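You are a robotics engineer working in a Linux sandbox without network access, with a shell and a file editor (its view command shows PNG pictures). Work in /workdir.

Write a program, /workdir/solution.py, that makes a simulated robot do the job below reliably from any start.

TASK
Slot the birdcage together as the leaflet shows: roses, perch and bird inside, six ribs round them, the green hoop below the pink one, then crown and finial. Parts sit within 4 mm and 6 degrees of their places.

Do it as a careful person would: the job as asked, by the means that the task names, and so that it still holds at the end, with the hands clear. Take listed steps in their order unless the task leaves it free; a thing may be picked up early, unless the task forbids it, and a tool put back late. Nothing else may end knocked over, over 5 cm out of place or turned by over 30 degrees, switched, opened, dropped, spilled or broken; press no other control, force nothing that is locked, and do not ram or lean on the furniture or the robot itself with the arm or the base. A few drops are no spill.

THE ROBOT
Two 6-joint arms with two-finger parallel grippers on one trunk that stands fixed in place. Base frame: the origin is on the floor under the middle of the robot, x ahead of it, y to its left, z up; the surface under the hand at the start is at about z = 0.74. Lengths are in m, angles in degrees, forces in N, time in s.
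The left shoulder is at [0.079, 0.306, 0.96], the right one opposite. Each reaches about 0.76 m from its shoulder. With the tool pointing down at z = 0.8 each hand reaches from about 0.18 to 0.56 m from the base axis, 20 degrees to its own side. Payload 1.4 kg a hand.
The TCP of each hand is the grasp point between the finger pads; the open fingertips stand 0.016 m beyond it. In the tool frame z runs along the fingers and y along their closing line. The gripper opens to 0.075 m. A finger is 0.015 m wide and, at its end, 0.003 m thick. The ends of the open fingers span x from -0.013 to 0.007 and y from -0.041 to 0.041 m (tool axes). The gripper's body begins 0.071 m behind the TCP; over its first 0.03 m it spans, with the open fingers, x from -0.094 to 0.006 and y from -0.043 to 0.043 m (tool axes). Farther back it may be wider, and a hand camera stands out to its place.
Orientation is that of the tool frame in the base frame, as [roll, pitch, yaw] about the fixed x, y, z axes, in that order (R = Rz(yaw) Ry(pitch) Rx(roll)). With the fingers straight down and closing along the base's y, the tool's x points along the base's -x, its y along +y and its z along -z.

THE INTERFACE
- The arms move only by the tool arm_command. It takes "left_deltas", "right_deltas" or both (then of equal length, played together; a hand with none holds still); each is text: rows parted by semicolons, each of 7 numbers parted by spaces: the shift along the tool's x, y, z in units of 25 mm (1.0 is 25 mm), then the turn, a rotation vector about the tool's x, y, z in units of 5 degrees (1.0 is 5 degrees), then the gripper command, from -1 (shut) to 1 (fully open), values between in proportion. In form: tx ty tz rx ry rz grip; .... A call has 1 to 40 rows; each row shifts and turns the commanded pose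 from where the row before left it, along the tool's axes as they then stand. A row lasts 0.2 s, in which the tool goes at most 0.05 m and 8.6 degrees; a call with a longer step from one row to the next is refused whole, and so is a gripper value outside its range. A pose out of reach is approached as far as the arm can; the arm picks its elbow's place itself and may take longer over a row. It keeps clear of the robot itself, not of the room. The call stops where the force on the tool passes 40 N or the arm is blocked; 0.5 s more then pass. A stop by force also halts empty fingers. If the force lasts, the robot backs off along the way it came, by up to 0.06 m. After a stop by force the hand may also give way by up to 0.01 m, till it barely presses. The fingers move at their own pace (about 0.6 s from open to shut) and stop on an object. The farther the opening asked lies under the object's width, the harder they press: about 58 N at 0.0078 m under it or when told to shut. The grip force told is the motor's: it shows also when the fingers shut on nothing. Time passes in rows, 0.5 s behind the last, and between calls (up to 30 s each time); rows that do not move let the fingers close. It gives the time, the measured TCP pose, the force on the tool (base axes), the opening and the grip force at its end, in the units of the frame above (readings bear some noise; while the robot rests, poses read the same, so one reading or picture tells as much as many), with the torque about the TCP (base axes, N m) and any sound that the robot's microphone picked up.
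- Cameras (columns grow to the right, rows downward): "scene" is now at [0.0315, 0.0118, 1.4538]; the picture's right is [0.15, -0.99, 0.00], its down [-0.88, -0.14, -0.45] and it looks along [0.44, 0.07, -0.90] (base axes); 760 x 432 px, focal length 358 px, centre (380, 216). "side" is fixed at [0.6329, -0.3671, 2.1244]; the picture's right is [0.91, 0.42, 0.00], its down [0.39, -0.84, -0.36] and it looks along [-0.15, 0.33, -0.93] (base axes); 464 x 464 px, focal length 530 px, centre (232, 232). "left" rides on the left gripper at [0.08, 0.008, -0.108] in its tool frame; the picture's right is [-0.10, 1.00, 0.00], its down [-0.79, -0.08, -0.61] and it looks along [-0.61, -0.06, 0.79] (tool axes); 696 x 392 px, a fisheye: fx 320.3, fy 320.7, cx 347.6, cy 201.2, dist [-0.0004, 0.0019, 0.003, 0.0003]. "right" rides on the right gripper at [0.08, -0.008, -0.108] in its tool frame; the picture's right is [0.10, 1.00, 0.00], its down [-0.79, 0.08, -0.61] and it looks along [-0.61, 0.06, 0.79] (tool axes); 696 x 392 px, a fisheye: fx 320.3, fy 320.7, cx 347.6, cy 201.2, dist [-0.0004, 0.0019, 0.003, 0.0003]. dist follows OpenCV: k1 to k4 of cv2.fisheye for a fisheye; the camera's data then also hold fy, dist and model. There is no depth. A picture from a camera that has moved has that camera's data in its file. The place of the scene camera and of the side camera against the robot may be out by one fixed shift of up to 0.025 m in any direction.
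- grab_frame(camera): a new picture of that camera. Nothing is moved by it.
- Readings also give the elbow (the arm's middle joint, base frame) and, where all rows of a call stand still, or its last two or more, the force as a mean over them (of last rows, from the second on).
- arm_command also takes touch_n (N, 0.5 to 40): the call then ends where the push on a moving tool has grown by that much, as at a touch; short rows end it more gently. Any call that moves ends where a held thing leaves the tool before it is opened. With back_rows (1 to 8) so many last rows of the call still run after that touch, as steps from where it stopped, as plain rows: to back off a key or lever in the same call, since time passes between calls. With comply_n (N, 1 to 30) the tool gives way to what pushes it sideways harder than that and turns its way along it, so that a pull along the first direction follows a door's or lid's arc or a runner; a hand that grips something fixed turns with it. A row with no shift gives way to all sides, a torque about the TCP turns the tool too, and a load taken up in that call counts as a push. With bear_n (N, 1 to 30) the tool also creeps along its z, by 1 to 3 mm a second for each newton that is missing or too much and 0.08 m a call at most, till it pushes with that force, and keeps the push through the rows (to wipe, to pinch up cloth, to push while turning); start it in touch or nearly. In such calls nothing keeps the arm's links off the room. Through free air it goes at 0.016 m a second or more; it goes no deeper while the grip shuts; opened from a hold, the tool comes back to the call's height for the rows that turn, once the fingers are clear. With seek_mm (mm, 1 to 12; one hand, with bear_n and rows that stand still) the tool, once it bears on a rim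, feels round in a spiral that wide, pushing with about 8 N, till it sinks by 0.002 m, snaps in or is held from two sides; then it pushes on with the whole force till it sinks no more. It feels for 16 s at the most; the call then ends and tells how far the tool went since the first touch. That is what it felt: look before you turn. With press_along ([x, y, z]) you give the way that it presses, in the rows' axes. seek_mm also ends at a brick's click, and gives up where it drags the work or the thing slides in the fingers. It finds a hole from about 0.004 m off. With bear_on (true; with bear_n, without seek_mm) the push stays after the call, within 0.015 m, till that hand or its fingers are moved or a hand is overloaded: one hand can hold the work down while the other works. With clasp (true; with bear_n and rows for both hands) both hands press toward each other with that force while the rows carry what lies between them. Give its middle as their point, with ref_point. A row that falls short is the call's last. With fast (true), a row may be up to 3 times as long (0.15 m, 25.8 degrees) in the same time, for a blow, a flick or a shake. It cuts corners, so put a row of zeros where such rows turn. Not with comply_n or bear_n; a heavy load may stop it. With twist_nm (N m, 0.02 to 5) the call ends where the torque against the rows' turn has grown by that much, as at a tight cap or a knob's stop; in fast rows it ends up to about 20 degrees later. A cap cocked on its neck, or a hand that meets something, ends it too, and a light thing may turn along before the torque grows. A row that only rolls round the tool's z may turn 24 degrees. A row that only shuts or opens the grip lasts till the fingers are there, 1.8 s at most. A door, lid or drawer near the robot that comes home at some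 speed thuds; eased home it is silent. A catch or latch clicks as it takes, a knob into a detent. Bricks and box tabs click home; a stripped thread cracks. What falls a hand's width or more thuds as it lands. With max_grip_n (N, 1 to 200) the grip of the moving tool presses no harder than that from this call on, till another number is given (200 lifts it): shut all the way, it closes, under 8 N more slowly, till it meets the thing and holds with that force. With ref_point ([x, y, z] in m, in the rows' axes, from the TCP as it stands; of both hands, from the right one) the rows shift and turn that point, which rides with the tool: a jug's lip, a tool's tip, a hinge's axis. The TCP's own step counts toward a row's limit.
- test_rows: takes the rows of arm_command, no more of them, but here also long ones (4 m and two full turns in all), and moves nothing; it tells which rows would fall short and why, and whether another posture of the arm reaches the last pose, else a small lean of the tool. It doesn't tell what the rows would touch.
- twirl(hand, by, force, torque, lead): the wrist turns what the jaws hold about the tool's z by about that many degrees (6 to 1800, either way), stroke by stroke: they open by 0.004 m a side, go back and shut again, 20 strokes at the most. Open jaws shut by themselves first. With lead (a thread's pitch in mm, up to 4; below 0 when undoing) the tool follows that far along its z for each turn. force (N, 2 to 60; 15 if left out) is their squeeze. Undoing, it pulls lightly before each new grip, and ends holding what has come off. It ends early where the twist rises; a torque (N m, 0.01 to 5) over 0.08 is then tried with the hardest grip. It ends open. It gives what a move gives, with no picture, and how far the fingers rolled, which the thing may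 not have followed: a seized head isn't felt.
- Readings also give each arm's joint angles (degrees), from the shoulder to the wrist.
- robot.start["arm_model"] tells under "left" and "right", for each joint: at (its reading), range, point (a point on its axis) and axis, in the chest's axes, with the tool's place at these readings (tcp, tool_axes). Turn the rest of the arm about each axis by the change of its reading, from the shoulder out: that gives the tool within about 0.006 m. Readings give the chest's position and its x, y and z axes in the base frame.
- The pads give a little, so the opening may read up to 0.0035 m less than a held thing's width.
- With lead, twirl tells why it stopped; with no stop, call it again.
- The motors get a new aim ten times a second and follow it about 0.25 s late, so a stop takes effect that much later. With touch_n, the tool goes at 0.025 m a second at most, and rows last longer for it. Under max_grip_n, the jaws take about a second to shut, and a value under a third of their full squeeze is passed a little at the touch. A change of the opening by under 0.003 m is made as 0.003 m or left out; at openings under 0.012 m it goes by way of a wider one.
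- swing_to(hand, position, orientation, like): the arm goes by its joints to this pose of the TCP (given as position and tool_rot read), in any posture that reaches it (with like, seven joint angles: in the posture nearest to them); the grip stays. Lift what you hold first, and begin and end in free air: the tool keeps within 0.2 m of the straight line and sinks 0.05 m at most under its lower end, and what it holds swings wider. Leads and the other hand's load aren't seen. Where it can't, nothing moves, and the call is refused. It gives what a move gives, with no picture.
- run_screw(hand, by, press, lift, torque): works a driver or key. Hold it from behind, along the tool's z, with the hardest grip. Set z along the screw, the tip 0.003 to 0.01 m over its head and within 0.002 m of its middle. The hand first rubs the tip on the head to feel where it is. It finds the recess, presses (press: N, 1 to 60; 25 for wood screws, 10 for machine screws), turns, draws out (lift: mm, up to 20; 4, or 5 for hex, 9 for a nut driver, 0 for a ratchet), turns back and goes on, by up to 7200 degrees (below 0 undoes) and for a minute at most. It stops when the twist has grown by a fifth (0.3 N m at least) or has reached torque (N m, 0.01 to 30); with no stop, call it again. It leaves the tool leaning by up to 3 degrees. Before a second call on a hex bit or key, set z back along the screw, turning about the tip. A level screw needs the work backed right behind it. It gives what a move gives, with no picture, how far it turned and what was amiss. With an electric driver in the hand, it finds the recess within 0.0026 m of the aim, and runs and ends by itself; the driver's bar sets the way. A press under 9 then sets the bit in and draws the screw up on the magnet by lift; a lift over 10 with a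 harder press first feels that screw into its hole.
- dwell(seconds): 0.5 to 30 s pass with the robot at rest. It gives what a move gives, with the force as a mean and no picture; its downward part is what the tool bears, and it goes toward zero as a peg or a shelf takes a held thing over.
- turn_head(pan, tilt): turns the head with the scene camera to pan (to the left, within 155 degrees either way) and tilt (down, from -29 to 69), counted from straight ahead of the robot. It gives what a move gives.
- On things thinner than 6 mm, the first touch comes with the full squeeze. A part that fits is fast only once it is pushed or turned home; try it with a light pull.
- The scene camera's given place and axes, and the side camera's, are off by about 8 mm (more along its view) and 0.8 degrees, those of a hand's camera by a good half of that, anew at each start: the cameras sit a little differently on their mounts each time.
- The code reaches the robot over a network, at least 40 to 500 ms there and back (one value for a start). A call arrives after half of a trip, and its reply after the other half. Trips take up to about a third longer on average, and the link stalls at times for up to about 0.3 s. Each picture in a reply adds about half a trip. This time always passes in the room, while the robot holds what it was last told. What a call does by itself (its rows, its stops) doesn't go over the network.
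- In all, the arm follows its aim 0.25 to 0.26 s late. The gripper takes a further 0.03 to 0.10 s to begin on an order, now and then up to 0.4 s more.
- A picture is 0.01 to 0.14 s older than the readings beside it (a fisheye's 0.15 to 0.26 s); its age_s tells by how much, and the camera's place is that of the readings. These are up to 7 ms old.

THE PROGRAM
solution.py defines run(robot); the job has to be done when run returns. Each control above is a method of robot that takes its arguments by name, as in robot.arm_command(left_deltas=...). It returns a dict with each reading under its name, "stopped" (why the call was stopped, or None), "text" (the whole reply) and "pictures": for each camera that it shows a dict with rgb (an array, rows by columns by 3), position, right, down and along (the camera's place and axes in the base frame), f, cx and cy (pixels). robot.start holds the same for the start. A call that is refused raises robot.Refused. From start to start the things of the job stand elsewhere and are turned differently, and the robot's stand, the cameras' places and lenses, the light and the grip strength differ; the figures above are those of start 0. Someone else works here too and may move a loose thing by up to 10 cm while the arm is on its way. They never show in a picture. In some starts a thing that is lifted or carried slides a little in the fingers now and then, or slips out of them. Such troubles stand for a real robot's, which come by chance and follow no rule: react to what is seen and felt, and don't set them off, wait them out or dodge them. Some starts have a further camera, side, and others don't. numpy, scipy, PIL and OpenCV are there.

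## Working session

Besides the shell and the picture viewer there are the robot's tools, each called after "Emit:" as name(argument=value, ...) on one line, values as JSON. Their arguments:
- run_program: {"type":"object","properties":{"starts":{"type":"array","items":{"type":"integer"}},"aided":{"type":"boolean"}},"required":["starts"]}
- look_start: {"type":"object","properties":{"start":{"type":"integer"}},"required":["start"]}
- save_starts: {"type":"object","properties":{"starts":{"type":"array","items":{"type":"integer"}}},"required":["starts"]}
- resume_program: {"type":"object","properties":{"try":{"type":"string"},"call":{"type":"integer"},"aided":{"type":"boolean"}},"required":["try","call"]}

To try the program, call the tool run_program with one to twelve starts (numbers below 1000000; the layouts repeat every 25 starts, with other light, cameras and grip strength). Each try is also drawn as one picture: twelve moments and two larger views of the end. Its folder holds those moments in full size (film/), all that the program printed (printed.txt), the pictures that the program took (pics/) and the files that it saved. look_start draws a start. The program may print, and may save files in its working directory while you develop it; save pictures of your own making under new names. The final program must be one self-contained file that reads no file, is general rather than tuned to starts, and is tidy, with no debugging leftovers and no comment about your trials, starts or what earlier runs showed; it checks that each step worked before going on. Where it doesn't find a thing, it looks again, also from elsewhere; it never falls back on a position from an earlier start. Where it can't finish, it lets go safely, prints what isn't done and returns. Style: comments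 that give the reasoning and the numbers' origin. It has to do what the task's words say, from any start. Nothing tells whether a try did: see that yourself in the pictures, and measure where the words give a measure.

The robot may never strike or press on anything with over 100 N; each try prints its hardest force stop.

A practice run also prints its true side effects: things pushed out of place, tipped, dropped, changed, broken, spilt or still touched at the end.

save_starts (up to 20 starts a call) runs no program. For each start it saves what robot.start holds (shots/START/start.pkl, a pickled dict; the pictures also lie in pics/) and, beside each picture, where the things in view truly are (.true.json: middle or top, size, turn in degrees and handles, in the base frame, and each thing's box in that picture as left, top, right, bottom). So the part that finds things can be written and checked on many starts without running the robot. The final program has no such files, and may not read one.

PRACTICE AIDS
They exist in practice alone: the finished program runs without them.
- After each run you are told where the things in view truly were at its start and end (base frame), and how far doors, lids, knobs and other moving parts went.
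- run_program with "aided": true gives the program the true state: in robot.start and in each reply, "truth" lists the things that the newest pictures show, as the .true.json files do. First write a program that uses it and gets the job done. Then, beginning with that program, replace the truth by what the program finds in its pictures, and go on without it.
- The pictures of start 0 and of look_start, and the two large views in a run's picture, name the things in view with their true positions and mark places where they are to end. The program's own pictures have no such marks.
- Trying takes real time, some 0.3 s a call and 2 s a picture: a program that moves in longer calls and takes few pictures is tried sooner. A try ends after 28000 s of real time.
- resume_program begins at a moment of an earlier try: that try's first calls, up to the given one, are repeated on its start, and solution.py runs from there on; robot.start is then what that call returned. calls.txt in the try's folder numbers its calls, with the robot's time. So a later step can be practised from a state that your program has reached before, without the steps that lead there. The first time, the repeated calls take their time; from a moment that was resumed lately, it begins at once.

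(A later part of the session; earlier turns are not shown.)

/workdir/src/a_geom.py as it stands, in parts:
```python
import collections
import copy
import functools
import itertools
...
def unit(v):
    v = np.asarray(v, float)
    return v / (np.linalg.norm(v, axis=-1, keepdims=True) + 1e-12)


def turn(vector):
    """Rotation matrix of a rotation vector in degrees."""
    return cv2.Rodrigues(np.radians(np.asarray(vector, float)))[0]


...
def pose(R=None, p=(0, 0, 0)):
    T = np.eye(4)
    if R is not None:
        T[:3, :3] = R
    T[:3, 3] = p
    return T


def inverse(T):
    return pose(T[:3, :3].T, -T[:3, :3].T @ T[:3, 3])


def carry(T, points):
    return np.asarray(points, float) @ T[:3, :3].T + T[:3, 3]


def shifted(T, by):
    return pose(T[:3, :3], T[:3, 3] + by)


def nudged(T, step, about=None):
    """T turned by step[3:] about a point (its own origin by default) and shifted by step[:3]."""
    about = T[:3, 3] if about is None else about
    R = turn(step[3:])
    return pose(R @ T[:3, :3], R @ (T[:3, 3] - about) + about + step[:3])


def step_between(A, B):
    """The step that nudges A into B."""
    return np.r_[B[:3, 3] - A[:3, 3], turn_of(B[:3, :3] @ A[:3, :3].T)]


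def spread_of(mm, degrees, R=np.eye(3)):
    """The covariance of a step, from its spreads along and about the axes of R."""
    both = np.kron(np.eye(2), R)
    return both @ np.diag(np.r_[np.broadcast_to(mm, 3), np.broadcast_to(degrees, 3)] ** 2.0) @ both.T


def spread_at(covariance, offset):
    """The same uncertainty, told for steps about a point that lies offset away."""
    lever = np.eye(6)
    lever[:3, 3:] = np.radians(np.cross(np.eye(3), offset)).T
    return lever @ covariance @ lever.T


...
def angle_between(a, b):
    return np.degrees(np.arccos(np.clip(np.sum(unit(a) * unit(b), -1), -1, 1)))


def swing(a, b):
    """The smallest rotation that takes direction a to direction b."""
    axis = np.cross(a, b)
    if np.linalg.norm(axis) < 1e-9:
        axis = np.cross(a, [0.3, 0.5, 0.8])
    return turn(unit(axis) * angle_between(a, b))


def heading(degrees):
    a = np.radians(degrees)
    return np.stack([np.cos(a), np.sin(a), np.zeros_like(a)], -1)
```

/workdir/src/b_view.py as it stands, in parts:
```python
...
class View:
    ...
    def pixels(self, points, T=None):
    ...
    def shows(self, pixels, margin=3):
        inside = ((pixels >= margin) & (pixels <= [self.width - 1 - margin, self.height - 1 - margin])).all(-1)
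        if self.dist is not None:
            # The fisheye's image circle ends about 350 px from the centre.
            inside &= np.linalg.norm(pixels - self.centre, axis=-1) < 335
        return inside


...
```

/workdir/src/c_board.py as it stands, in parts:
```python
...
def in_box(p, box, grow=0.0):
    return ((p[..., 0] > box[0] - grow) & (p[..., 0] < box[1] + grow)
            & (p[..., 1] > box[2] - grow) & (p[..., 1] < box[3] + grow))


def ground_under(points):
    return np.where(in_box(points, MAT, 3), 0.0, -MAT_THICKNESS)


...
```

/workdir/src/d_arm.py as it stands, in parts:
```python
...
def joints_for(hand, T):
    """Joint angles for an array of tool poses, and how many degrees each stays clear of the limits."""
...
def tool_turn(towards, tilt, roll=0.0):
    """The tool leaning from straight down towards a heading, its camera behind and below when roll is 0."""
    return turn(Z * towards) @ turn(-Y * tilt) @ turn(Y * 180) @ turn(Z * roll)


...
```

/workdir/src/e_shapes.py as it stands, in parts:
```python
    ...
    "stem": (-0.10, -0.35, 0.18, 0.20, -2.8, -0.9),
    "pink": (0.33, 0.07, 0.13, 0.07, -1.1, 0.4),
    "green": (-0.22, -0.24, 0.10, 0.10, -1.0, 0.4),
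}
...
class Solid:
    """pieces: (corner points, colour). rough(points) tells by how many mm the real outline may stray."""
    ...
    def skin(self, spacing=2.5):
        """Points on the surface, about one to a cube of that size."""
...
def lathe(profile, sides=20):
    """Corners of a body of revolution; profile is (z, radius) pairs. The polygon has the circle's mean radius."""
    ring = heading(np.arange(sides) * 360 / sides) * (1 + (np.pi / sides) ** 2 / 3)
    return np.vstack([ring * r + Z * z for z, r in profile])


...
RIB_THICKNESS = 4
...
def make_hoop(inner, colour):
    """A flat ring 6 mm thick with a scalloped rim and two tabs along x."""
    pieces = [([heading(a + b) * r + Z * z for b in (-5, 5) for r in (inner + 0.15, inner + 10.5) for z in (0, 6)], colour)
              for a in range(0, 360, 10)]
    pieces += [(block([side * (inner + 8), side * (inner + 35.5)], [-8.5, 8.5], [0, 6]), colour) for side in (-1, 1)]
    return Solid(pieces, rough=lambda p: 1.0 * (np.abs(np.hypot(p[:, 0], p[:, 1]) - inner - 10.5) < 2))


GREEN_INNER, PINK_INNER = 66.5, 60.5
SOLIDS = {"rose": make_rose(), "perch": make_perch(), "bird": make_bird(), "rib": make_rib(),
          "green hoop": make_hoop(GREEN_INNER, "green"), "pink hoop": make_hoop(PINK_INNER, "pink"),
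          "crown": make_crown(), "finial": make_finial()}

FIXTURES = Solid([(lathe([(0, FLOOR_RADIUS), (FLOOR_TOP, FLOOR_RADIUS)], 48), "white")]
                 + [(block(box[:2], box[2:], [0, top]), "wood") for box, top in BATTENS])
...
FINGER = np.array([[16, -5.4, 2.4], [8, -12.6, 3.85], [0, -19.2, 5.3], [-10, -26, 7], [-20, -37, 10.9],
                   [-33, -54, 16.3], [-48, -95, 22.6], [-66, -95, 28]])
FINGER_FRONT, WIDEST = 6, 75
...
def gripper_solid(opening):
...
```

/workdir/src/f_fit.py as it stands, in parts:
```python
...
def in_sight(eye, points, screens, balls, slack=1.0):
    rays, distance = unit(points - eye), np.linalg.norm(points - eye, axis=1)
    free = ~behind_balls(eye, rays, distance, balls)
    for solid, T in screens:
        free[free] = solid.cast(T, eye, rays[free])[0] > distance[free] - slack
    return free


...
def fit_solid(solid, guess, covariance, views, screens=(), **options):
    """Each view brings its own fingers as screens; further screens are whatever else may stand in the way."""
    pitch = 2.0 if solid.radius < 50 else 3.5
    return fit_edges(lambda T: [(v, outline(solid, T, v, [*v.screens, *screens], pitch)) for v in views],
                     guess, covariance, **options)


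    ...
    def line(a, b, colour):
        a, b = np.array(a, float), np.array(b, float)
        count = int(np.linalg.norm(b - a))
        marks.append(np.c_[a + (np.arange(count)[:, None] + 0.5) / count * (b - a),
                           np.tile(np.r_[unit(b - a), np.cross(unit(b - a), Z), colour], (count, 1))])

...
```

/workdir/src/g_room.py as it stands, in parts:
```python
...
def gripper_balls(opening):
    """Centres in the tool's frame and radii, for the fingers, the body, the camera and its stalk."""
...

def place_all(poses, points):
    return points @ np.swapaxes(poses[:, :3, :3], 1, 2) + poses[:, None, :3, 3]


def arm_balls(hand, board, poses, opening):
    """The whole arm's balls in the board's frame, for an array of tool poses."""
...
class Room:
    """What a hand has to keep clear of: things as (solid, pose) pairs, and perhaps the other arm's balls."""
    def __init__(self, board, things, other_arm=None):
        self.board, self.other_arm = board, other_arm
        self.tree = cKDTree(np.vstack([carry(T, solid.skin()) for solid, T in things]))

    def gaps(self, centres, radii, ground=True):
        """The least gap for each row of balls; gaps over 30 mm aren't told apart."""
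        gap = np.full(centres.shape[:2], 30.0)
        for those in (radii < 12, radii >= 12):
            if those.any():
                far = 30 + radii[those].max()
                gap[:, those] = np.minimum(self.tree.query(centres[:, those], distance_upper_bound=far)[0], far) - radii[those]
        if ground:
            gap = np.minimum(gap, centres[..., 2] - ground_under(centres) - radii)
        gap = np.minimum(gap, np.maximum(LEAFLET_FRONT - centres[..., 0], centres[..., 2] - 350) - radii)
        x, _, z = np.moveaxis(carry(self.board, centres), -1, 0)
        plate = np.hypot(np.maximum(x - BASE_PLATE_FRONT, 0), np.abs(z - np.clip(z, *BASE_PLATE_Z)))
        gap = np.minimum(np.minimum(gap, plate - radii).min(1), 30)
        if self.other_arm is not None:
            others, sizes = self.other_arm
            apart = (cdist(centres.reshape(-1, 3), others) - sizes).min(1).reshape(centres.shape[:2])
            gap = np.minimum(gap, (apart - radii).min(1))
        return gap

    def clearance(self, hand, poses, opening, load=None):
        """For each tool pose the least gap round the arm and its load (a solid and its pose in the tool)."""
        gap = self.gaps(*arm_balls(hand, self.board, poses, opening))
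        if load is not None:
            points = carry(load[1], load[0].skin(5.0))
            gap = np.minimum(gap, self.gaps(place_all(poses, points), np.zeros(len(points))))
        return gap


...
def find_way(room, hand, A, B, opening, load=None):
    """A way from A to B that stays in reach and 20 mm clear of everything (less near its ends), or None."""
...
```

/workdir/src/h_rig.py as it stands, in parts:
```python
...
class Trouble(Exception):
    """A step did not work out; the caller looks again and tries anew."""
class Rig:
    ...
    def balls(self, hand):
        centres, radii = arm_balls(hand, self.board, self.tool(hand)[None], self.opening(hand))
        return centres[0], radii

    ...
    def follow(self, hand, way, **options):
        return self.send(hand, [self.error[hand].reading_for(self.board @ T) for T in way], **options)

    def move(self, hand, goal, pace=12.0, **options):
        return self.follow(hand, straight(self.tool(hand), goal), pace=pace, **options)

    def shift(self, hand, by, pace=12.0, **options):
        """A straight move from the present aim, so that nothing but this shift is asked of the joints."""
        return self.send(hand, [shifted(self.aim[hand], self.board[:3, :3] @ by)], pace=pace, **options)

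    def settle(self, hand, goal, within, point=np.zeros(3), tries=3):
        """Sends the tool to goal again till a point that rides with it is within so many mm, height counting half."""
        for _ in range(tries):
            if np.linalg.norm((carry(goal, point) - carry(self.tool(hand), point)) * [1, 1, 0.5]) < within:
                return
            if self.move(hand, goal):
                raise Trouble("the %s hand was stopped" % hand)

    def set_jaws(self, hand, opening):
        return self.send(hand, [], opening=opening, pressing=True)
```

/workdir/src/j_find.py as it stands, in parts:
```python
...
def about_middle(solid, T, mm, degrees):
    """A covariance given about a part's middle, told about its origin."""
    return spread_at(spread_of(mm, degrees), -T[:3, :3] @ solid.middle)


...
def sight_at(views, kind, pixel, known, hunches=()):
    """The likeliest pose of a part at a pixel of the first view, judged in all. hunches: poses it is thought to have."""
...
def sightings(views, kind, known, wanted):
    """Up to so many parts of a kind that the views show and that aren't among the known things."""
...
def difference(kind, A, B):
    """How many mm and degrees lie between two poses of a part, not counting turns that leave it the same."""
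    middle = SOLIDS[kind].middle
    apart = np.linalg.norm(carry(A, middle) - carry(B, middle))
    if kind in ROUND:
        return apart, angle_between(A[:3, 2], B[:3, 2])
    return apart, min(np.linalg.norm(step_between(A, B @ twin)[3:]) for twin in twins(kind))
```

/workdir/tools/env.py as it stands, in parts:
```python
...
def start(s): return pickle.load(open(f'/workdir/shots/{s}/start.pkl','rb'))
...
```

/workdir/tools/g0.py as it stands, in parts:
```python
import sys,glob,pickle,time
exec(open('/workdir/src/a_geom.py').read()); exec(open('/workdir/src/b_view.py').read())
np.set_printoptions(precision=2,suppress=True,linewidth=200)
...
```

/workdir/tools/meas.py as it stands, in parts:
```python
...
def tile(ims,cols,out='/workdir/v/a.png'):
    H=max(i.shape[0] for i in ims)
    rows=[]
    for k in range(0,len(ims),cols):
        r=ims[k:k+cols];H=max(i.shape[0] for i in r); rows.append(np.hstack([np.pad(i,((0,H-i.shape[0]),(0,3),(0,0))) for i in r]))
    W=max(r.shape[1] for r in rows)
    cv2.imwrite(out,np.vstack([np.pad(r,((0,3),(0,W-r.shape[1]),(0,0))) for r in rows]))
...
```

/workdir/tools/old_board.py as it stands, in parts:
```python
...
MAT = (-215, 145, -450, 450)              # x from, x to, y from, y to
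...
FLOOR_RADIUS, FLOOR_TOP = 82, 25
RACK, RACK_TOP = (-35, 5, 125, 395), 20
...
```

View /workdir/v/a.png

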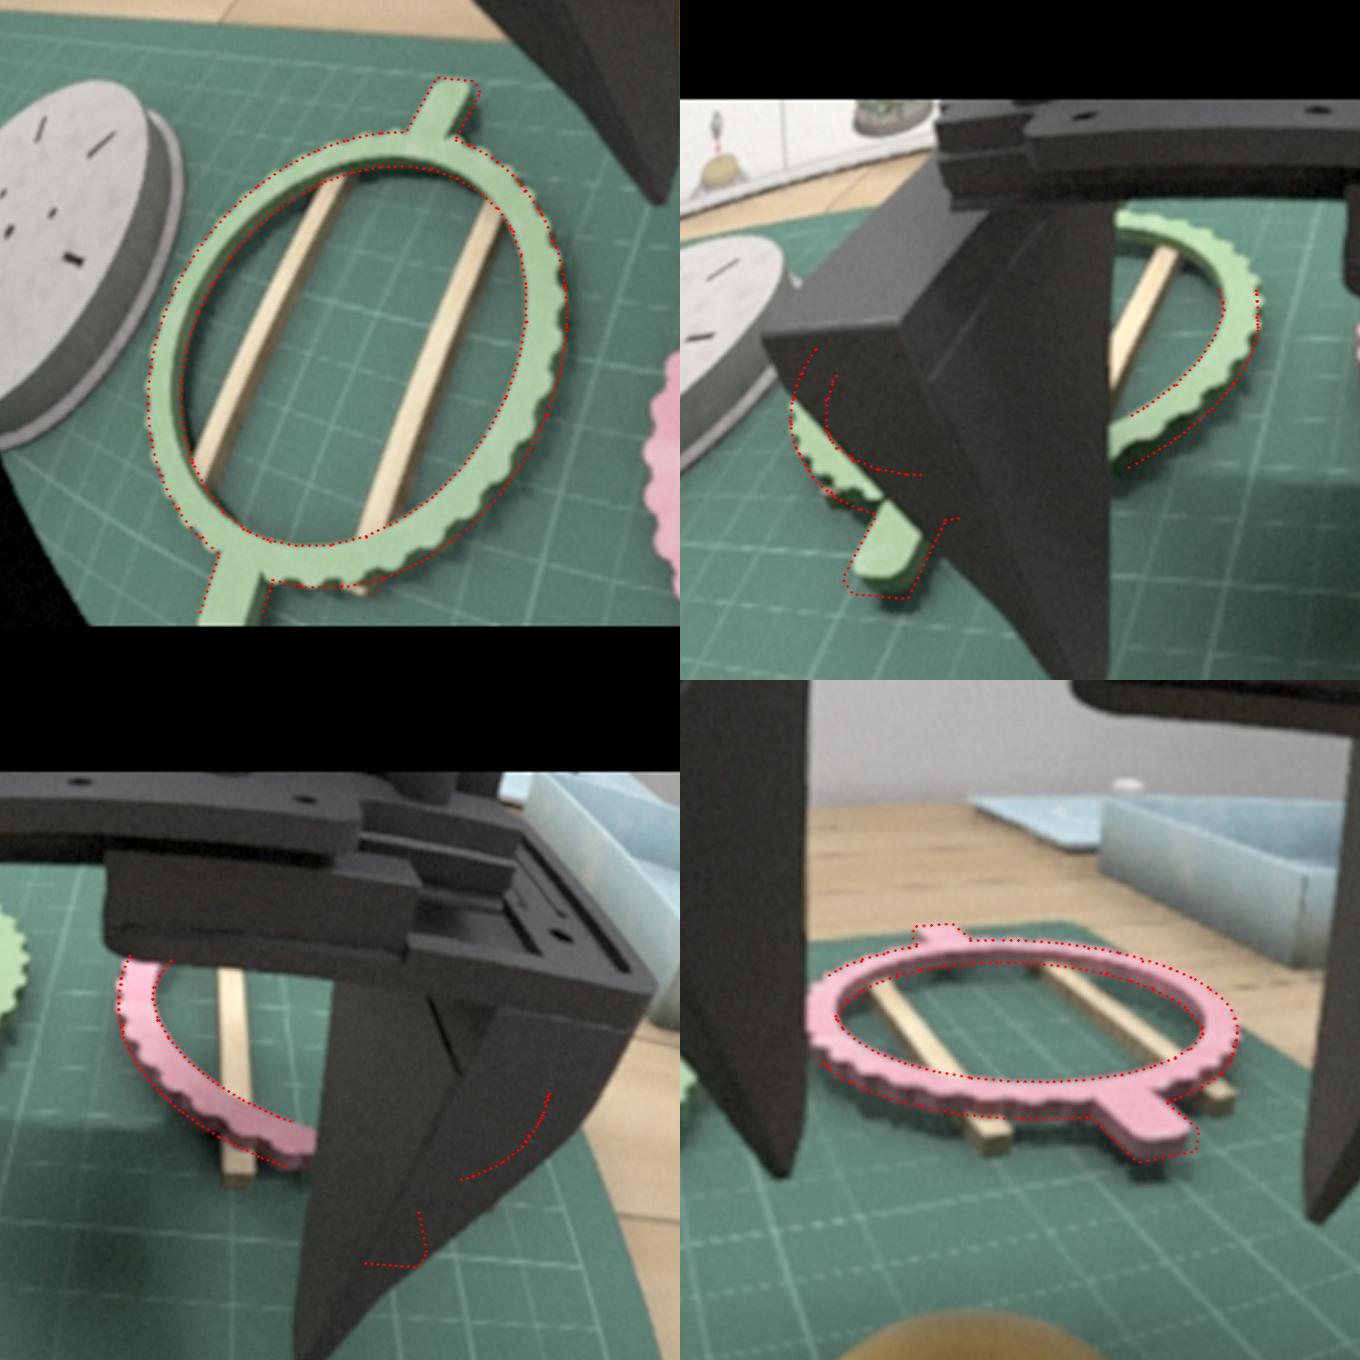

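```bash
cd /workdir && python - <<'EOF'
s=open('src/e_shapes.py').read()
s=s.replace('"pink": (0.33, 0.07, 0.13, 0.07, -1.1, 0.4)','"pink": (0.33, 0.08, 0.13, 0.07, -1.5, 0.4)').replace('"green": (-0.22, -0.24, 0.10, 0.10, -1.0, 0.4)','"green": (-0.22, -0.26, 0.10, 0.09, -1.5, 0.4)')
s=s.replace('side * (inner + 35.5)], [-8.5, 8.5], [0, 6])','side * (inner + 35)], [-7, 7], [0, 6])')
s=s.replace('''FIXTURES = Solid([(lathe([(0, FLOOR_RADIUS), (FLOOR_TOP, FLOOR_RADIUS)], 48), "white")]''','''FIXTURES = Solid([(lathe([(0, FLOOR_RADIUS), (FLOOR_TOP, FLOOR_RADIUS)], 48), "white"),
                  (lathe([(0, FLOOR_RADIUS + 4), (5, FLOOR_RADIUS + 4)], 48), "white")]''')
open('src/e_shapes.py','w').write(s)

s=open('src/g_room.py').read()
s=s.replace('''        if ground:
            gap = np.minimum(gap, centres[..., 2] - ground_under(centres) - radii)
''','''        # It does no harm if a fingertip or a load grazes the mat, so for them it counts as a little lower.
        gap = np.minimum(gap, centres[..., 2] - ground_under(centres) - radii + 2.5 * (radii < 3))
''').replace("def gaps(self, centres, radii, ground=True):","def gaps(self, centres, radii):")
s=s.replace('''    def clearance(self, hand''','''    def roughly_clear(self, poses, margin):
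        """A quick first sieve for tool poses, by the gripper's outermost balls alone."""
        return self.gaps(place_all(poses, OUTERMOST[:, :3]), OUTERMOST[:, 3]) > margin

    def clearance(self, hand''')
s=s.replace('''def place_all(''','''OUTERMOST = np.array([[0, 0, 14, 0], [82, 0, -110, 22], [-44, 0, -180, 32],
                      *([x, y, -75, 16] for x in (-8, -76) for y in (-35, 35))], float)


def place_all(''')
open('src/g_room.py','w').write(s)
EOF
cat > src/i_grasps.py <<'EOF'
# ----------------------------------------------------------------------------------------------
# Grasps, and where each part belongs
# ----------------------------------------------------------------------------------------------

# G is the tool's pose in the part's frame. cost ranks them: 0 for a firm, plain hold, 2 for a makeshift.
Grasp = collections.namedtuple("Grasp", "G width cost")
SPARE = 18              # the jaws open by so much more than the part is wide, where there is room


def fan(centre, closing, width, cost=0.0, depths=(7,), both_ways=True, step=15):
    """All grasps that close along one line, the fingers coming from any side. depth: the line's z in the tool."""
    closing = unit(closing)
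    first = unit(np.cross(closing, Z if abs(closing[2]) < 0.9 else X))
    grasps = []
    for y in (closing, -closing)[:1 + both_ways]:
        for angle, depth in itertools.product(range(0, 360, step), depths):
            z = turn(y * angle) @ first
            x = np.cross(y, z)
            # The pad's middle lies further back in x the further up the finger it is.
            grasps.append(Grasp(pose(np.c_[x, y, z], np.array(centre) - depth * z + 0.3 * (14 - depth) * x), width,
                                cost + 0.15 * max(depth - 7, 0)))
    return grasps


def off_a_top(grasps, up, underside):
    """For a flat part that lies on the mat: these grasps raised till the fingertips end 1 mm over its underside."""
    raised = []
    for G, width, cost in grasps:
        if G[:3, 2] @ up < -0.6:
            lowest = (carry(G, [[FINGER_FRONT, 0, 16], [FINGER[0, 1], 0, 16]]) @ up).min()
            raised.append(Grasp(shifted(G, up * (underside + 1 - lowest)), width, cost + 1))
    return raised


def rib_grasps():
    """By its faces at five heights, or, less firmly, by its edges. The lower, the nearer the hold is to the tab."""
    grasps = [g for r, z, cost in ((63, 22, 0.5), (60.5, 50, 0), (59, 75, 0), (55.5, 100, 0.2), (52.5, 120, 1))
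              for g in fan([r - SLOT_RADIUS, 0, z], Y, RIB_THICKNESS, cost, depths=(3, 9))]
    for r, z, width in ((63.2, 22, 18), (60, 58, 12.5), (59, 75, 14)):
        edges = fan([r - SLOT_RADIUS, 0, z], X, width, 1.5)
        grasps += edges + off_a_top(edges, Y, -RIB_THICKNESS / 2) + off_a_top(edges, -Y, -RIB_THICKNESS / 2)
    return grasps


def hoop_grasps(inner):
    grasps = fan([-inner - 26, 0, 3], Y, 14, depths=(9, 12))
    return grasps + off_a_top(grasps[::2], Z, 0)


def without_clashes(kind, grasps):
    """Those grasps whose open fingers come in clear of the part itself, and that shut on nothing wider."""
    tree, kept = cKDTree(SOLIDS[kind].skin(1.5)), []
    for grasp in grasps:
        gaps = []
        for opening, back in ((grasp.width + 4, 0), (grasp.width + SPARE, 15), (grasp.width + SPARE, 35)):
            centres, radii = gripper_balls(round(opening))
            gaps.append(tree.query(carry(grasp.G, centres - Z * back), distance_upper_bound=50)[0] - radii)
            gaps.append(gaps[-1][radii > 9] - 4)
        if np.concatenate(gaps).min() > 0:
            kept.append(grasp)
    return kept


# A round part's twins stand in for the grasps that close the other way round.
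GRASPS = {kind: without_clashes(kind, grasps) for kind, grasps in {
    "rose": fan(Z * 15.5, Y, 27, depths=(5, 9), both_ways=False, step=10),
    "perch": (fan(Z * 46.5, Y, 16, depths=(7, 11), both_ways=False, step=10)
              + fan(Z * 24, Y, 14, 1.0, depths=(7, 11), both_ways=False, step=10)),
    "finial": fan(Z * 15, Y, 16, depths=(7, 11), both_ways=False, step=10),
    "crown": fan(Z * 6.5, Y, 55, depths=(10, 13), both_ways=False, step=10),
    "bird": (fan([-1, 0, 15], Y, 22, depths=(7, 11))                                # across the wings
             + fan(Z * -3, X, 12, 1.0, depths=(9, 13))                              # by the peg and its collar
             + fan([-22, 0, 16.5], [0.42, 0, 0.91], 3, 1.5, depths=(9, 13))),       # by the tail
    "rib": rib_grasps(),
    "green hoop": hoop_grasps(GREEN_INNER),
    "pink hoop": hoop_grasps(PINK_INNER),
}.items()}

ROUND = ("rose", "perch", "finial", "crown")


def twins(kind):
    """The turns that leave a part looking the same."""
    step = 15 if kind in ROUND else 180 if "hoop" in kind else 360
    return np.array([pose(turn(Z * a)) for a in range(0, 360, step)])


def in_slot(angle):
    return pose(turn(Z * angle), heading(angle) * SLOT_RADIUS + Z * FLOOR_TOP)


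def over_floor(height, yaw=0.0):
    return pose(turn(Z * yaw), Z * (FLOOR_TOP + height))


# The leaflet's order. The far ribs go in first, while the near side is still open to reach through. The hoops lie on
# the ribs' two ledges with their tabs front and back, the crown on the ribs' shoulders; the bird looks to the right.
PLACES = ([("rose", pose(p=heading(angle) * ROSE_RADIUS + Z * FLOOR_TOP)) for angle in (60, -60, 180)]
          + [("perch", over_floor(0)), ("bird", over_floor(51, -70))]
          + [("rib", in_slot(angle)) for angle in (30, -30, -90, 90, 150, -150)]
          + [("green hoop", over_floor(35)), ("pink hoop", over_floor(87)), ("crown", over_floor(155)),
             ("finial", over_floor(176))])
IN_RACK = [pose(turn(Z * 180), [-14.3, 145 + 46 * k, RACK_TOP]) for k in range(6)]
ON_RAILS = {"green hoop": pose(p=[10, -187, 8]), "pink hoop": pose(p=[10, -366, 8])}

# How far above its place a part first has to fit (a peg's length; for the green hoop the upper ledge, for the pink one
# where the ribs' arcs begin), and how far above it the part is free to move sideways.
ENTRY = {"rose": 8, "perch": 10, "bird": 8, "rib": 18, "green hoop": 52, "pink hoop": 24, "crown": 10, "finial": 8}
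FREE = {"rose": 20, "perch": 22, "bird": 18, "rib": 28, "green hoop": 145, "pink hoop": 93, "crown": 22, "finial": 18}
STAND_OFF = 35          # the hand comes in, and backs off, along its fingers by this much

Stance = collections.namedtuple("Stance", "cost hand grasp tool opening")


def backed(poses, distance, up=0.0):
    poses = np.array(poses)
    poses[..., :3, 3] += up * Z - distance * poses[..., :3, 2]
    return poses


def stances(room, hand, kind, T, lift, grasps, margin=1.0):
    """The ways in which a hand can hold a part that is at T, open there, back off, and go up by lift; best first.

    Plans are made with a margin of 1; less is asked of a hold that is already taken."""
    tools = (T @ twins(kind))[:, None] @ np.array([g.G for g in grasps])
    which, tools = np.tile(np.arange(len(grasps)), len(tools)), tools.reshape(-1, 4, 4)
    reach = np.min([joints_for(hand, room.board @ poses)[1]
                    for poses in (tools, backed(tools, STAND_OFF), backed(tools, 0, lift))], 0)
    left = reach > 7 * margin
    left[left] = room.roughly_clear(tools[left], 2 * margin)
    found = []
    for width, (spare, tightness) in itertools.product({g.width for g in grasps}, ((SPARE, 0.0), (10, 1.5))):
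        those = np.nonzero(left & np.array([g.width == width for g in grasps])[which])[0]
        opening, gaps = min(width + spare, WIDEST), np.full(len(those), 30.0)
        for back, up, jaws in ((0, 0, opening), (15, 0, opening), (STAND_OFF, 0, opening), (0, lift / 2, width), (0, lift, width)):
            clear = gaps > 2.5 * margin
            if clear.any():
                gaps[clear] = np.minimum(gaps[clear], room.clearance(hand, backed(tools[those[clear]], back, up), jaws))
        for k, gap in zip(those[gaps > 2.5 * margin], gaps[gaps > 2.5 * margin]):
            left[k], grasp = False, grasps[which[k]]
            found.append(Stance(grasp.cost / 2 + tightness + 6 / gap + 25 / min(reach[k], 35), hand, grasp, tools[k], opening))
    return sorted(found, key=lambda s: s.cost)


def best_of_each(stances_):
    """The cheapest stance for each hand and grasp, from a list that is sorted by cost."""
    best = {}
    for stance in stances_:
        best.setdefault((stance.hand, id(stance.grasp)), stance)
    return best
EOF
cat > src/k_plan.py <<'EOF'
# ----------------------------------------------------------------------------------------------
# Planning. A part goes to its place in the hand that picks it up if one grasp serves at both ends;
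# else it changes hands in the air, or is set down where, and turned as, it can be taken better.
# ----------------------------------------------------------------------------------------------

PICK_LIFT = 30
SIGHT = np.array([-0.33, 0, 0.94])        # in the tool: the camera's best line of sight, clear of the fingertips

Meeting = collections.namedtuple("Meeting", "cost hold giver_tool taker")
Relay = collections.namedtuple("Relay", "cost hold stance")


def either_hand(room, kind, T, lift, grasps):
    return sorted((s for hand in HANDS for s in stances(room, hand, kind, T, lift, grasps)), key=lambda s: s.cost)


def direct_pick(picks, placings):
    """The cheapest pick whose hand and grasp also serve at the place, as (cost, pick), or None."""
    best = best_of_each(placings)
    pairs = [(pick.cost + best[key].cost, pick) for key, pick in best_of_each(picks).items() if key in best]
    return min(pairs, key=lambda pair: pair[0], default=None)


@functools.lru_cache(2)
def giving_poses(hand):
    """Easy poses in the space that both arms share (base frame), with a cost that keeps the part low over the table."""
    turns = [tool_turn(*angles) for angles in itertools.product(range(-180, 180, 20), (15, 35, 55, 75), range(-90, 91, 30))]
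    spots = np.array(list(itertools.product((290, 345, 400), range(-160, 161, 80), (830, 870, 920, 980))), float)
    poses = np.tile(np.eye(4), (len(spots), len(turns), 1, 1))
    poses[..., :3, :3], poses[..., :3, 3] = turns, spots[:, None]
    poses = poses.reshape(-1, 4, 4)
    reach = np.minimum(*(joints_for(hand, T)[1] for T in (poses, backed(poses, STAND_OFF))))
    poses, reach = poses[reach > 15], reach[reach > 15]
    return poses, 25 / np.minimum(reach, 35) + (poses[:, 2, 3] - 830) / 100 + (400 - poses[:, 0, 3]) / 150


def gap_between_grippers(relative, widths):
    """The least gap while the taker comes in open and shuts, and the giver opens. relative: taker in giver."""
    gap = np.inf
    for giver, taker, back in ((SPARE, 0, 0), (0, SPARE, 0), (0, SPARE, 18), (0, 0, 0), (SPARE, 0, -18)):
        (a, r), (b, s) = (gripper_balls(round(min(w + spare, WIDEST))) for w, spare in zip(widths, (giver, taker)))
        gap = min(gap, (cdist(a + Z * min(back, 0), carry(relative, b - Z * max(back, 0))) - r[:, None] - s).min())
        if gap < 4:
            break
    return gap


def find_meeting(room, kind, holds, takings):
    """The best way to pass a part from one of the holds to one of the takings of the other hand, or None."""
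    solid, turns = SOLIDS[kind], twins(kind)[::3 if kind in ROUND else 1]
    pairs = [(hold.cost + taking.cost, hold, taking, inverse(hold.grasp.G) @ twin @ taking.grasp.G)
             for hold in best_of_each(holds).values() for taking in best_of_each(takings).values()
             if hold.hand != taking.hand for twin in turns]
    # Two grippers can't come from nearly the same side; and the further apart they hold, the safer.
    pairs = sorted((p for p in pairs if p[3][2, 2] < 0.45), key=lambda p: p[0] + 30 / (10 + np.linalg.norm(p[3][:3, 3])))
    givers, found, tried = {}, [], 0
    for cost, hold, taking, relative in pairs[:3000]:
        gap = gap_between_grippers(relative, (hold.grasp.width, taking.grasp.width))
        if gap < 4:
            continue
        if hold.hand not in givers:
            poses, costs = giving_poses(hold.hand)
            poses = inverse(room.board) @ poses
            clear = room.roughly_clear(poses, 20)
            givers[hold.hand] = poses[clear], costs[clear]
        poses, costs = givers[hold.hand]
        takers = poses @ relative
        reach = np.minimum(*(joints_for(taking.hand, room.board @ T)[1] for T in (takers, backed(takers, STAND_OFF))))
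        those = np.nonzero(reach > 12)[0]
        those = those[room.roughly_clear(takers[those], 20) & room.roughly_clear(backed(takers[those], STAND_OFF), 15)]
        # The taker's camera should have the mat behind the part, and not the bright wall.
        costs = cost + 15 / min(gap, 25) + costs + 25 / np.clip(reach, 1, 35) + 1.5 * (takers[:, 2, :3] @ SIGHT + 1)
        opening, load = min(taking.grasp.width + SPARE, WIDEST), (solid, inverse(hold.grasp.G))
        for k in those[np.argsort(costs[those])[:12]]:
            (a, r), (b, s) = (arm_balls(hand, room.board, T[None], WIDEST) for hand, T in ((hold.hand, poses[k]), (taking.hand, takers[k])))
            arms_apart = (cdist(a[0, r > 25], b[0, s > 25]) - r[r > 25, None] - s[s > 25]).min() > 20
            if (arms_apart and room.clearance(hold.hand, np.array([poses[k], backed(poses[k], STAND_OFF)]), 40, load).min() > 18
                    and room.clearance(taking.hand, np.array([takers[k], backed(takers[k], STAND_OFF)]), opening).min() > 15):
                found.append(Meeting(costs[k], hold, poses[k], taking._replace(tool=takers[k], opening=opening)))
                break
        tried += 1
        if len(found) >= 8 or tried > (40 if found else 200):
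            break
    return min(found, key=lambda m: m.cost, default=None)


def free_spots(room, kind):
    """Places on the bare mat with room round them, those midway between the arms first, no two close together."""
    radius = SOLIDS[kind].radius
    spots = np.array([(x, y, 0.0) for x in range(-190, 121, 15) for y in range(-400, 401, 15)])
    spots = spots[in_box(spots, MAT, -radius - 8)]
    space = room.tree.query(spots)[0] - radius
    base = carry(room.board, spots)
    cost = np.hypot((base[:, 0] - 400) / 120, base[:, 1] / 200) + 15 / np.clip(space, 1, 40)
    chosen = []
    for k in np.argsort(cost):
        if space[k] > 8 and all(np.linalg.norm(spots[k] - spot) > 70 for spot in chosen):
            chosen.append(spots[k])
    return chosen[:7]


def find_relay(room, kind, holds, placings, rests, margin=1.0):
    """The best way to set a part down, from one of the holds and in one of the rests, to be taken straight to its place."""
    solid, found = SOLIDS[kind], []
    holds, placing_grasps = best_of_each(holds), list({id(s.grasp): s.grasp for s in placings}.values())
    for number, spot in enumerate(free_spots(room, kind)):
        for rest in rests:
            for yaw in range(0, 1 if kind in ROUND and abs(rest[2, 2]) > 0.99 else 360, 30):
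                R = turn(Z * yaw) @ rest
                T = pose(R, spot - (R @ solid.middle) * [1, 1, 0] - Z * (solid.all_corners @ R[2]).min())
                onward = direct_pick(either_hand(room, kind, T, PICK_LIFT, placing_grasps), placings)
                for hand in {hand for hand, _ in holds} if onward else ():
                    grasps = [hold.grasp for hold in holds.values() if hold.hand == hand]
                    for stance in stances(room, hand, kind, T, PICK_LIFT, grasps, margin)[:20]:
                        hold = holds[hand, id(stance.grasp)]
                        found.append(Relay(hold.cost + stance.cost + onward[0] + 0.2 * number, hold, stance))
        if found and number >= 1:
            break
    return min(found, key=lambda r: r.cost, default=None)


def levelled(kind, T):
    """A round part's pose with its free spin chosen so that its y is level, and stood up straight if it nearly is."""
    axis = T[:3, 2]
    if kind not in ROUND:
        return T
    if abs(axis[2]) > np.cos(np.radians(5)):
        R = turn(Y * (0 if axis[2] > 0 else 180))
    else:
        y = unit(np.cross(Z, axis))
        R = np.c_[np.cross(y, axis), y, axis]
    return pose(R, carry(T, SOLIDS[kind].middle) - R @ SOLIDS[kind].middle)


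def vantages(room, hand, now, points, screens, balls, across=None, distances=(170, 220, 270, 330, 400)):
    """Tool poses from which a hand's camera sees these points past screens and balls, best first.

    With across, a direction from which another camera looks, the best ones look at right angles to that."""
    turns = np.array([tool_turn(*angles) for angles in itertools.product(range(-180, 180, 15), range(0, 61, 12))])
    poses, costs, middle = [], [], points.mean(0)
    for distance, aside in itertools.product(distances, (0, -0.4, 0.4)):
        sight = turns @ unit(SIGHT + Y * aside)
        T = np.tile(np.eye(4), (len(turns), 1, 1))
        T[:, :3, :3], T[:, :3, 3] = turns, middle - distance * sight - turns @ MOUNT[hand][:3, 3]
        cost = distance / 100 + abs(aside) + np.abs(angle_between(sight, -Z) - (30 if across is None else 55)) / 30
        poses.append(T), costs.append(cost + (0 if across is None else 3 * (sight @ unit(across)) ** 2))
    poses, costs = np.concatenate(poses), np.concatenate(costs)
    joints, reach = joints_for(hand, room.board @ poses)
    costs += np.abs(joints - joints_for(hand, room.board @ now)[0]).max(1) / 100
    those = np.nonzero(reach > 8)[0]
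    those = those[room.roughly_clear(poses[those], 22)]
    those = those[np.argsort(costs[those])[:150]]
    those = those[room.clearance(hand, poses[those], 50) > 20][:40]
    for k in those:
        costs[k] += 4 * (1 - in_sight(carry(poses[k], MOUNT[hand][:3, 3]), points, screens, balls).mean())
    return poses[those[np.argsort(costs[those])]]
EOF
cat > src/l_job.py <<'EOF'
# ----------------------------------------------------------------------------------------------
# The job
# ----------------------------------------------------------------------------------------------

class Part:
    """T is where it is (None if that isn't known); place is the number of the place that it fills, if any."""

    def __init__(self, kind):
        self.kind, self.solid, self.T, self.place, self.views = kind, SOLIDS[kind], None, None, []


class Hold:
    """A part in a hand. P is its pose in the tool, centre the point between the pads in the tool."""

    def __init__(self, hand, part, P, grasp, width):
        self.hand, self.part, self.P, self.width = hand, part, P, width
        self.grasp_width, self.rest = grasp.width, part.T[:3, :3]

    def stance(self):
        return Stance(0.0, self.hand, Grasp(inverse(self.P), max(self.grasp_width, round(self.width)), 0.0), None, None)


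# Base frame. Parked, a hand is high and to its own side; from the lookouts the cameras cover the table between them.
PARKED = {hand: pose(tool_turn(0, 10), [290, side * 380, 1010]) for hand, side in zip(HANDS, (1, -1))}
LOOKOUTS = [(260, 180, 0, -15), (260, 400, 0, -15), (330, 60, -60, 0), (420, 330, -70, 10), (400, 250, 60, 0), (250, 0, -20, -25)]


class Job:
    def __init__(self, robot):
        self.rig, self.hold = Rig(robot), None
        self.parts = [Part(kind) for kind, _ in PLACES]

    # -- What stands where ---------------------------------------------------------------------

    def things(self, *but):
        if self.hold:
            self.hold.part.T = self.rig.tool(self.hold.hand) @ self.hold.P
        return [(FIXTURES, np.eye(4))] + [(p.solid, p.T) for p in self.parts if p.T is not None and p not in but]

    def room(self, *but, other_arm=None):
        return Room(self.rig.board, self.things(*but), other_arm)

    def look(self, camera):
        return self.rig.look(camera, self.things())

    def target(self, number):
        """A place, set by the part that bears it where that one has play in its own seat."""
        kind, T = PLACES[number]
        for part in self.parts:
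            if part.place is not None and (kind, part.kind) in (("bird", "perch"), ("finial", "crown")):
                base = PLACES[part.place][1]
                return pose(T[:3, :3], carry(part.T, T[:3, 3] - base[:3, 3]))
        return T

    # -- Getting about -------------------------------------------------------------------------

    def travel(self, hand, goal, opening=None):
        rig, other = self.rig, OTHER[hand]
        for attempt in range(2):
            carried = [self.hold.part] if self.hold and self.hold.hand == hand else []
            room = self.room(*carried, other_arm=rig.balls(other))
            load = (self.hold.part.solid, self.hold.P) if carried else None
            if room.clearance(hand, goal[None], opening or rig.opening(hand), load)[0] > (0 if attempt or self.hold else -5):
                way = find_way(room, hand, rig.tool(hand), goal, rig.opening(hand), load)
                if way is not None:
                    stopped = rig.follow(hand, way, opening=opening)
                    if stopped:
                        raise Trouble("the %s hand was stopped on its way: %s" % (hand, stopped))
                    return
            if attempt or (self.hold and self.hold.hand == other):
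                break
            self.park(other, alone=True)
        raise Trouble("no clear way for the %s hand" % hand)

    def park(self, hand, alone=False):
        goal = inverse(self.rig.board) @ PARKED[hand]
        if np.abs(step_between(self.rig.tool(hand), goal)).max() < 15:
            return
        if not alone:
            return self.travel(hand, goal)
        room = self.room(other_arm=self.rig.balls(OTHER[hand]))
        way = find_way(room, hand, self.rig.tool(hand), goal, self.rig.opening(hand))
        if way is None or self.rig.follow(hand, way):
            raise Trouble("the %s hand can't get out of the way" % hand)

    def make_room(self, hand, poses):
        """Parks the other hand if it stands near any of these poses of this one."""
        room = Room(self.rig.board, [], self.rig.balls(OTHER[hand]))
        if room.arm_gaps(*arm_balls(hand, self.rig.board, np.array(poses), WIDEST)).min() < 25:
            self.park(OTHER[hand])

    def watch(self, hand, points, but=(), holder_poses=()):
        """Brings an empty hand to where it sees these points. Returns whether it got there."""
        rig, other = self.rig, OTHER[hand]
        poses = np.array([rig.tool(other), *holder_poses])
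        centres, radii = arm_balls(other, rig.board, poses, rig.opening(other) + SPARE)
        room = self.room(other_arm=(centres.reshape(-1, 3), np.tile(radii, len(poses))))
        screens = self.things(*but) + [(gripper_solid(round(rig.opening(other))), poses[min(1, len(poses) - 1)])]
        across = points.mean(0) - carry(poses[1], MOUNT[other][:3, 3]) if len(holder_poses) else None
        for goal in vantages(room, hand, rig.tool(hand), points, screens, (centres[0, radii > 20], radii[radii > 20]), across)[:3]:
            if np.abs(step_between(rig.tool(hand), goal)).max() < 12:
                return True
            way = find_way(self.room(other_arm=rig.balls(other)), hand, rig.tool(hand), goal, rig.opening(hand))
            if way is not None:
                if rig.follow(hand, way):
                    raise Trouble("the %s hand was stopped on its way" % hand)
                return True
        return False

    # -- Finding -------------------------------------------------------------------------------

    def lost(self, kind=None):
        return [p for p in self.parts if p.T is None and kind in (None, p.kind)]

    def spot(self, views):
        """Looks for all lost parts in these views: first where they are laid out, then anywhere; big ones first."""
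        views = [view for view in views if view.located]
        for kind, T in [*(("rib", T) for T in IN_RACK), *ON_RAILS.items()]:
            if self.lost(kind) and all(p.T is None or difference(kind, p.T, T)[0] > 15 for p in self.parts if p.kind == kind):
                fit = fit_solid(SOLIDS[kind], T, spread_of([1, 1, 0.3], [0.7, 0.7, 1]), views, self.things(), tries=300)
                if fit.count > 40 and fit.support > PRESENT:
                    self.lost(kind)[0].T = fit.T
        for kind in ("green hoop", "pink hoop", "crown", "bird", "rose", "perch", "rib", "finial"):
            lost = self.lost(kind)
            for part, sighting in zip(lost, sightings(views, kind, self.things(), len(lost)) if lost else ()):
                part.T, part.views = sighting.T, views[:2]

    def search(self, kind=None):
        """Looks from one place after another till all parts, or one of this kind, are found."""
        def lookouts():
            for hand in HANDS:
                self.park(hand)
            yield [self.look(camera) for camera in (*HANDS, "scene")]
            for x, y, towards, tilt in LOOKOUTS:
                views = []
                for hand, side in zip(HANDS, (1, -1)):
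                    with contextlib.suppress(Trouble):
                        goal = pose(tool_turn(side * towards, tilt), [x, side * y, 990])
                        self.travel(hand, inverse(self.rig.board) @ goal, WIDEST)
                        views.append(self.look(hand))
                yield views

        missing = len(self.lost(kind))
        for views in lookouts() if missing else ():
            self.spot(views)
            if len(self.lost(kind)) < (missing if kind else 1):
                return

    def sight(self, part, view):
        """Finds the part anew in a close picture, near where it was thought to be. Returns whether it is there."""
        kind, known = part.kind, self.things(part)
        middle = carry(part.T, part.solid.middle)
        fit = fit_solid(part.solid, part.T, about_middle(part.solid, part.T, [2, 2, 0.7], 2), [view], known)
        if part.solid.radius > 50 and fit.support > PRESENT or fit.support > 0.8:
            part.T = fit.T
            return True
        if not view.shows(view.pixels(middle)):
            return False
        found = max((sight_at([view, *earlier], kind, view.pixels(middle), known, [part.T]) for earlier in (part.views, [])),
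                    key=lambda s: s.score)
        if found.score > CONVINCING - 0.05:
            part.T = found.T
        return found.score > CONVINCING - 0.05

    # -- Holding -------------------------------------------------------------------------------

    def check_grip(self):
        if self.rig.opening(self.hold.hand) < min(0.5 * self.hold.width, self.hold.width - 2):
            raise Trouble("the %s has left the fingers" % self.hold.part.kind)

    def measure(self, *watchers):
        """Finds the held part's pose in the hand, from the hand's own camera and those of any watchers."""
        hold = self.hold
        self.check_grip()
        views = [self.look(hand) for hand in (hold.hand, *watchers)]
        views = [view for view in views if view is views[0] or (view.located and views[0].located)]
        tool, solid, known = self.rig.tool(hold.hand), hold.part.solid, self.things(hold.part)
        for view in views:
            view.screens = views[-1].screens

        def fit(pivot, mm, degrees):
            T = tool @ nudged(hold.P, np.r_[0, 0, 0, 0, pivot, 0], Z * 7)
            spread = spread_at(spread_of(mm, degrees, tool[:3, :3]), T[:3, 3] - carry(tool, Z * 7))
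            return fit_solid(solid, T, spread, views, known)

        # Between flat pads a part can slide along them and pivot about their closing line, but hardly do more.
        loose = 0.5 if solid.radius > 50 else 1.0
        best = fit(0, [1.2, 0.7, 1.2], np.array([2, 3, 2]) * loose)
        if best.support < 0.7:
            others = [fit(pivot, [4, 1, 4], np.array([5, 9, 5]) * loose) for pivot in (0, -20 * loose, 20 * loose)]
            if max(f.support for f in [best, *others]) < PRESENT:
                others += [fit(pivot, [5, 1, 5], [6, 9, 6]) for pivot in (-90, -65, -40, -20, 20, 40, 65, 90)]
            other = max(others, key=lambda f: f.support)
            best = other if other.support > best.support + 0.07 else best
        if best.support > 0.3:
            hold.P = inverse(tool) @ best.T
        hold.part.T = tool @ hold.P
        return best

    def close_on(self, part, stance):
        """From the stand-off, goes in along the fingers and shuts them. Returns the new hold."""
        rig, hand, tool = self.rig, stance.hand, stance.tool
        rig.settle(hand, backed(tool, STAND_OFF), 2.0)
        if rig.move(hand, tool, pace=5, touch_n=TOUCH) and np.linalg.norm(step_between(rig.tool(hand), tool)[:3]) > 3:
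            rig.move(hand, backed(rig.tool(hand), 25))
            raise Trouble("the %s hand met something on its way in to the %s" % (hand, part.kind))
        self.look(hand)
        rig.settle(hand, tool, 1.5, tries=2)
        rig.set_jaws(hand, 0)
        width = rig.opening(hand)
        if width < 1.5 or width > stance.grasp.width + 6:
            rig.set_jaws(hand, stance.opening)
            rig.move(hand, backed(rig.tool(hand), STAND_OFF))
            raise Trouble("the fingers shut to %.0f mm on the %s" % (width, part.kind))
        # Shutting draws the part and the hand together along the closing line.
        P = inverse(rig.tool(hand)) @ part.T
        off = (P @ inverse(inverse(tool) @ part.T))[1, 3]
        return Hold(hand, part, shifted(P, -Y * off), stance.grasp, width)

    def pick(self, part, stance):
        """Returns without the part if it turns out to lie otherwise than was planned for."""
        rig, hand, planned = self.rig, stance.hand, part.T
        self.make_room(hand, [stance.tool, backed(stance.tool, STAND_OFF)])
        self.travel(hand, backed(stance.tool, STAND_OFF), stance.opening)
        view = self.look(hand)
        if not self.sight(part, view):
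            part.T = None
            self.spot([view])
            raise Trouble("the %s is no longer where it was" % part.kind)
        part.T, part.views = levelled(part.kind, part.T), [view]
        apart, turned = difference(part.kind, planned, part.T)
        if apart > 7 or turned > 12:
            return
        # The hand follows the part's shift and its turn about the vertical; a fitted lean is too unsure to follow.
        twin = min(twins(part.kind), key=lambda t: np.linalg.norm(step_between(planned, part.T @ t)[3:]))
        part.T, pads = part.T @ twin, carry(stance.tool, Z * 7)
        step = np.r_[carry(part.T @ inverse(planned), pads) - pads, 0, 0, step_between(planned, part.T)[5]]
        tool = nudged(stance.tool, step, pads)
        room = self.room(part)
        tool = next((T for T in (shifted(tool, Z * up) for up in range(4)) if room.clearance(hand, T[None], stance.opening)[0] > 2), None)
        if tool is None:
            return
        self.hold, part.place, part.views = self.close_on(part, stance._replace(tool=tool)), None, []
        if rig.shift(hand, Z * max(PICK_LIFT, FREE[part.kind] if self.in_cage(part) else 0), pace=8):
            raise Trouble("the %s could not be lifted" % part.kind)
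        self.measure()

    @staticmethod
    def in_cage(part):
        return np.hypot(*part.T[:2, 3]) < SLOT_RADIUS + 10 and part.T[2, 2] > 0.9

    def let_go(self, opening):
        hand, self.hold.part.T = self.hold.hand, self.rig.tool(self.hold.hand) @ self.hold.P
        self.rig.set_jaws(hand, opening)
        self.hold = None
        if self.rig.shift(hand, -STAND_OFF * self.rig.tool(hand)[:3, 2], pace=10):
            raise Trouble("the %s hand was stopped as it backed off" % hand)

    def hand_over(self, meeting):
        rig, hold, taker = self.rig, self.hold, meeting.taker
        part, grasp_pose = hold.part, inverse(meeting.giver_tool @ hold.P) @ taker.tool
        self.make_room(hold.hand, [meeting.giver_tool])
        self.travel(hold.hand, meeting.giver_tool)
        self.travel(taker.hand, backed(taker.tool, STAND_OFF), taker.opening)
        planned = hold.P
        self.measure(taker.hand)
        if np.linalg.norm(carry(hold.P @ grasp_pose, Z * 7) - carry(planned @ grasp_pose, Z * 7)) > 6:
            return
        new_hold = self.close_on(part, taker._replace(tool=part.T @ grasp_pose))
        new_hold.rest = hold.rest
        rig.set_jaws(hold.hand, min(hold.width + SPARE, WIDEST))
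        self.hold = new_hold
        if rig.shift(hold.hand, -STAND_OFF * rig.tool(hold.hand)[:3, 2], pace=10):
            raise Trouble("the %s hand was stopped as it backed off" % hold.hand)
        self.measure(hold.hand)
        self.park(hold.hand)

    def set_down(self, stance):
        hand, part = stance.hand, self.hold.part
        self.make_room(hand, [stance.tool, backed(stance.tool, STAND_OFF)])
        self.travel(hand, shifted(stance.tool, Z * 15))
        self.measure()
        self.rig.shift(hand, -Z * (carry(part.T, part.solid.all_corners)[:, 2].min() + 0.5), pace=3, touch_n=TOUCH, pressing=True)
        self.let_go(stance.opening)
        view = self.look(hand)
        if not self.sight(part, view):
            part.T = None
            self.spot([view])
        part.views = [view]

    # -- Putting in ----------------------------------------------------------------------------

    def insert(self, number, stance):
        """Lowers the held part into its place, measuring before and after each push, and lets go once it is home."""
        rig, hold, hand = self.rig, self.hold, stance.hand
        part, kind, place = hold.part, hold.part.kind, self.target(number)
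        entry, pegged = ENTRY[kind], kind in PEG_DEPTH or kind == "rib"
        tip = -Z * entry * pegged
        poses = [shifted(stance.tool, Z * (entry + 2)), stance.tool, backed(stance.tool, STAND_OFF), shifted(stance.tool, Z * FREE[kind])]
        self.make_room(hand, poses)
        self.travel(hand, poses[-1])
        near_tip = part.solid.skin(5.0)[part.solid.skin(5.0)[:, 2] < 12]
        watched = self.watch(OTHER[hand], carry(shifted(place, Z * (entry + 2)), near_tip), [part], poses)
        watchers = [OTHER[hand]] * watched

        def tool_for(height, aside=np.zeros(3)):
            R = swing((rig.tool(hand) @ hold.P)[:3, 2], Z) @ rig.tool(hand)[:3, :3]
            if kind not in ROUND:
                R = min(((place @ twin @ inverse(hold.P))[:3, :3] for twin in twins(kind)), key=lambda Q: -np.sum(Q * R))
            return pose(R, place[:3, 3] + Z * height + aside - R @ hold.P[:3, 3])

        pushes = corrections = 0
        for _ in range(16):
            self.measure(*watchers)
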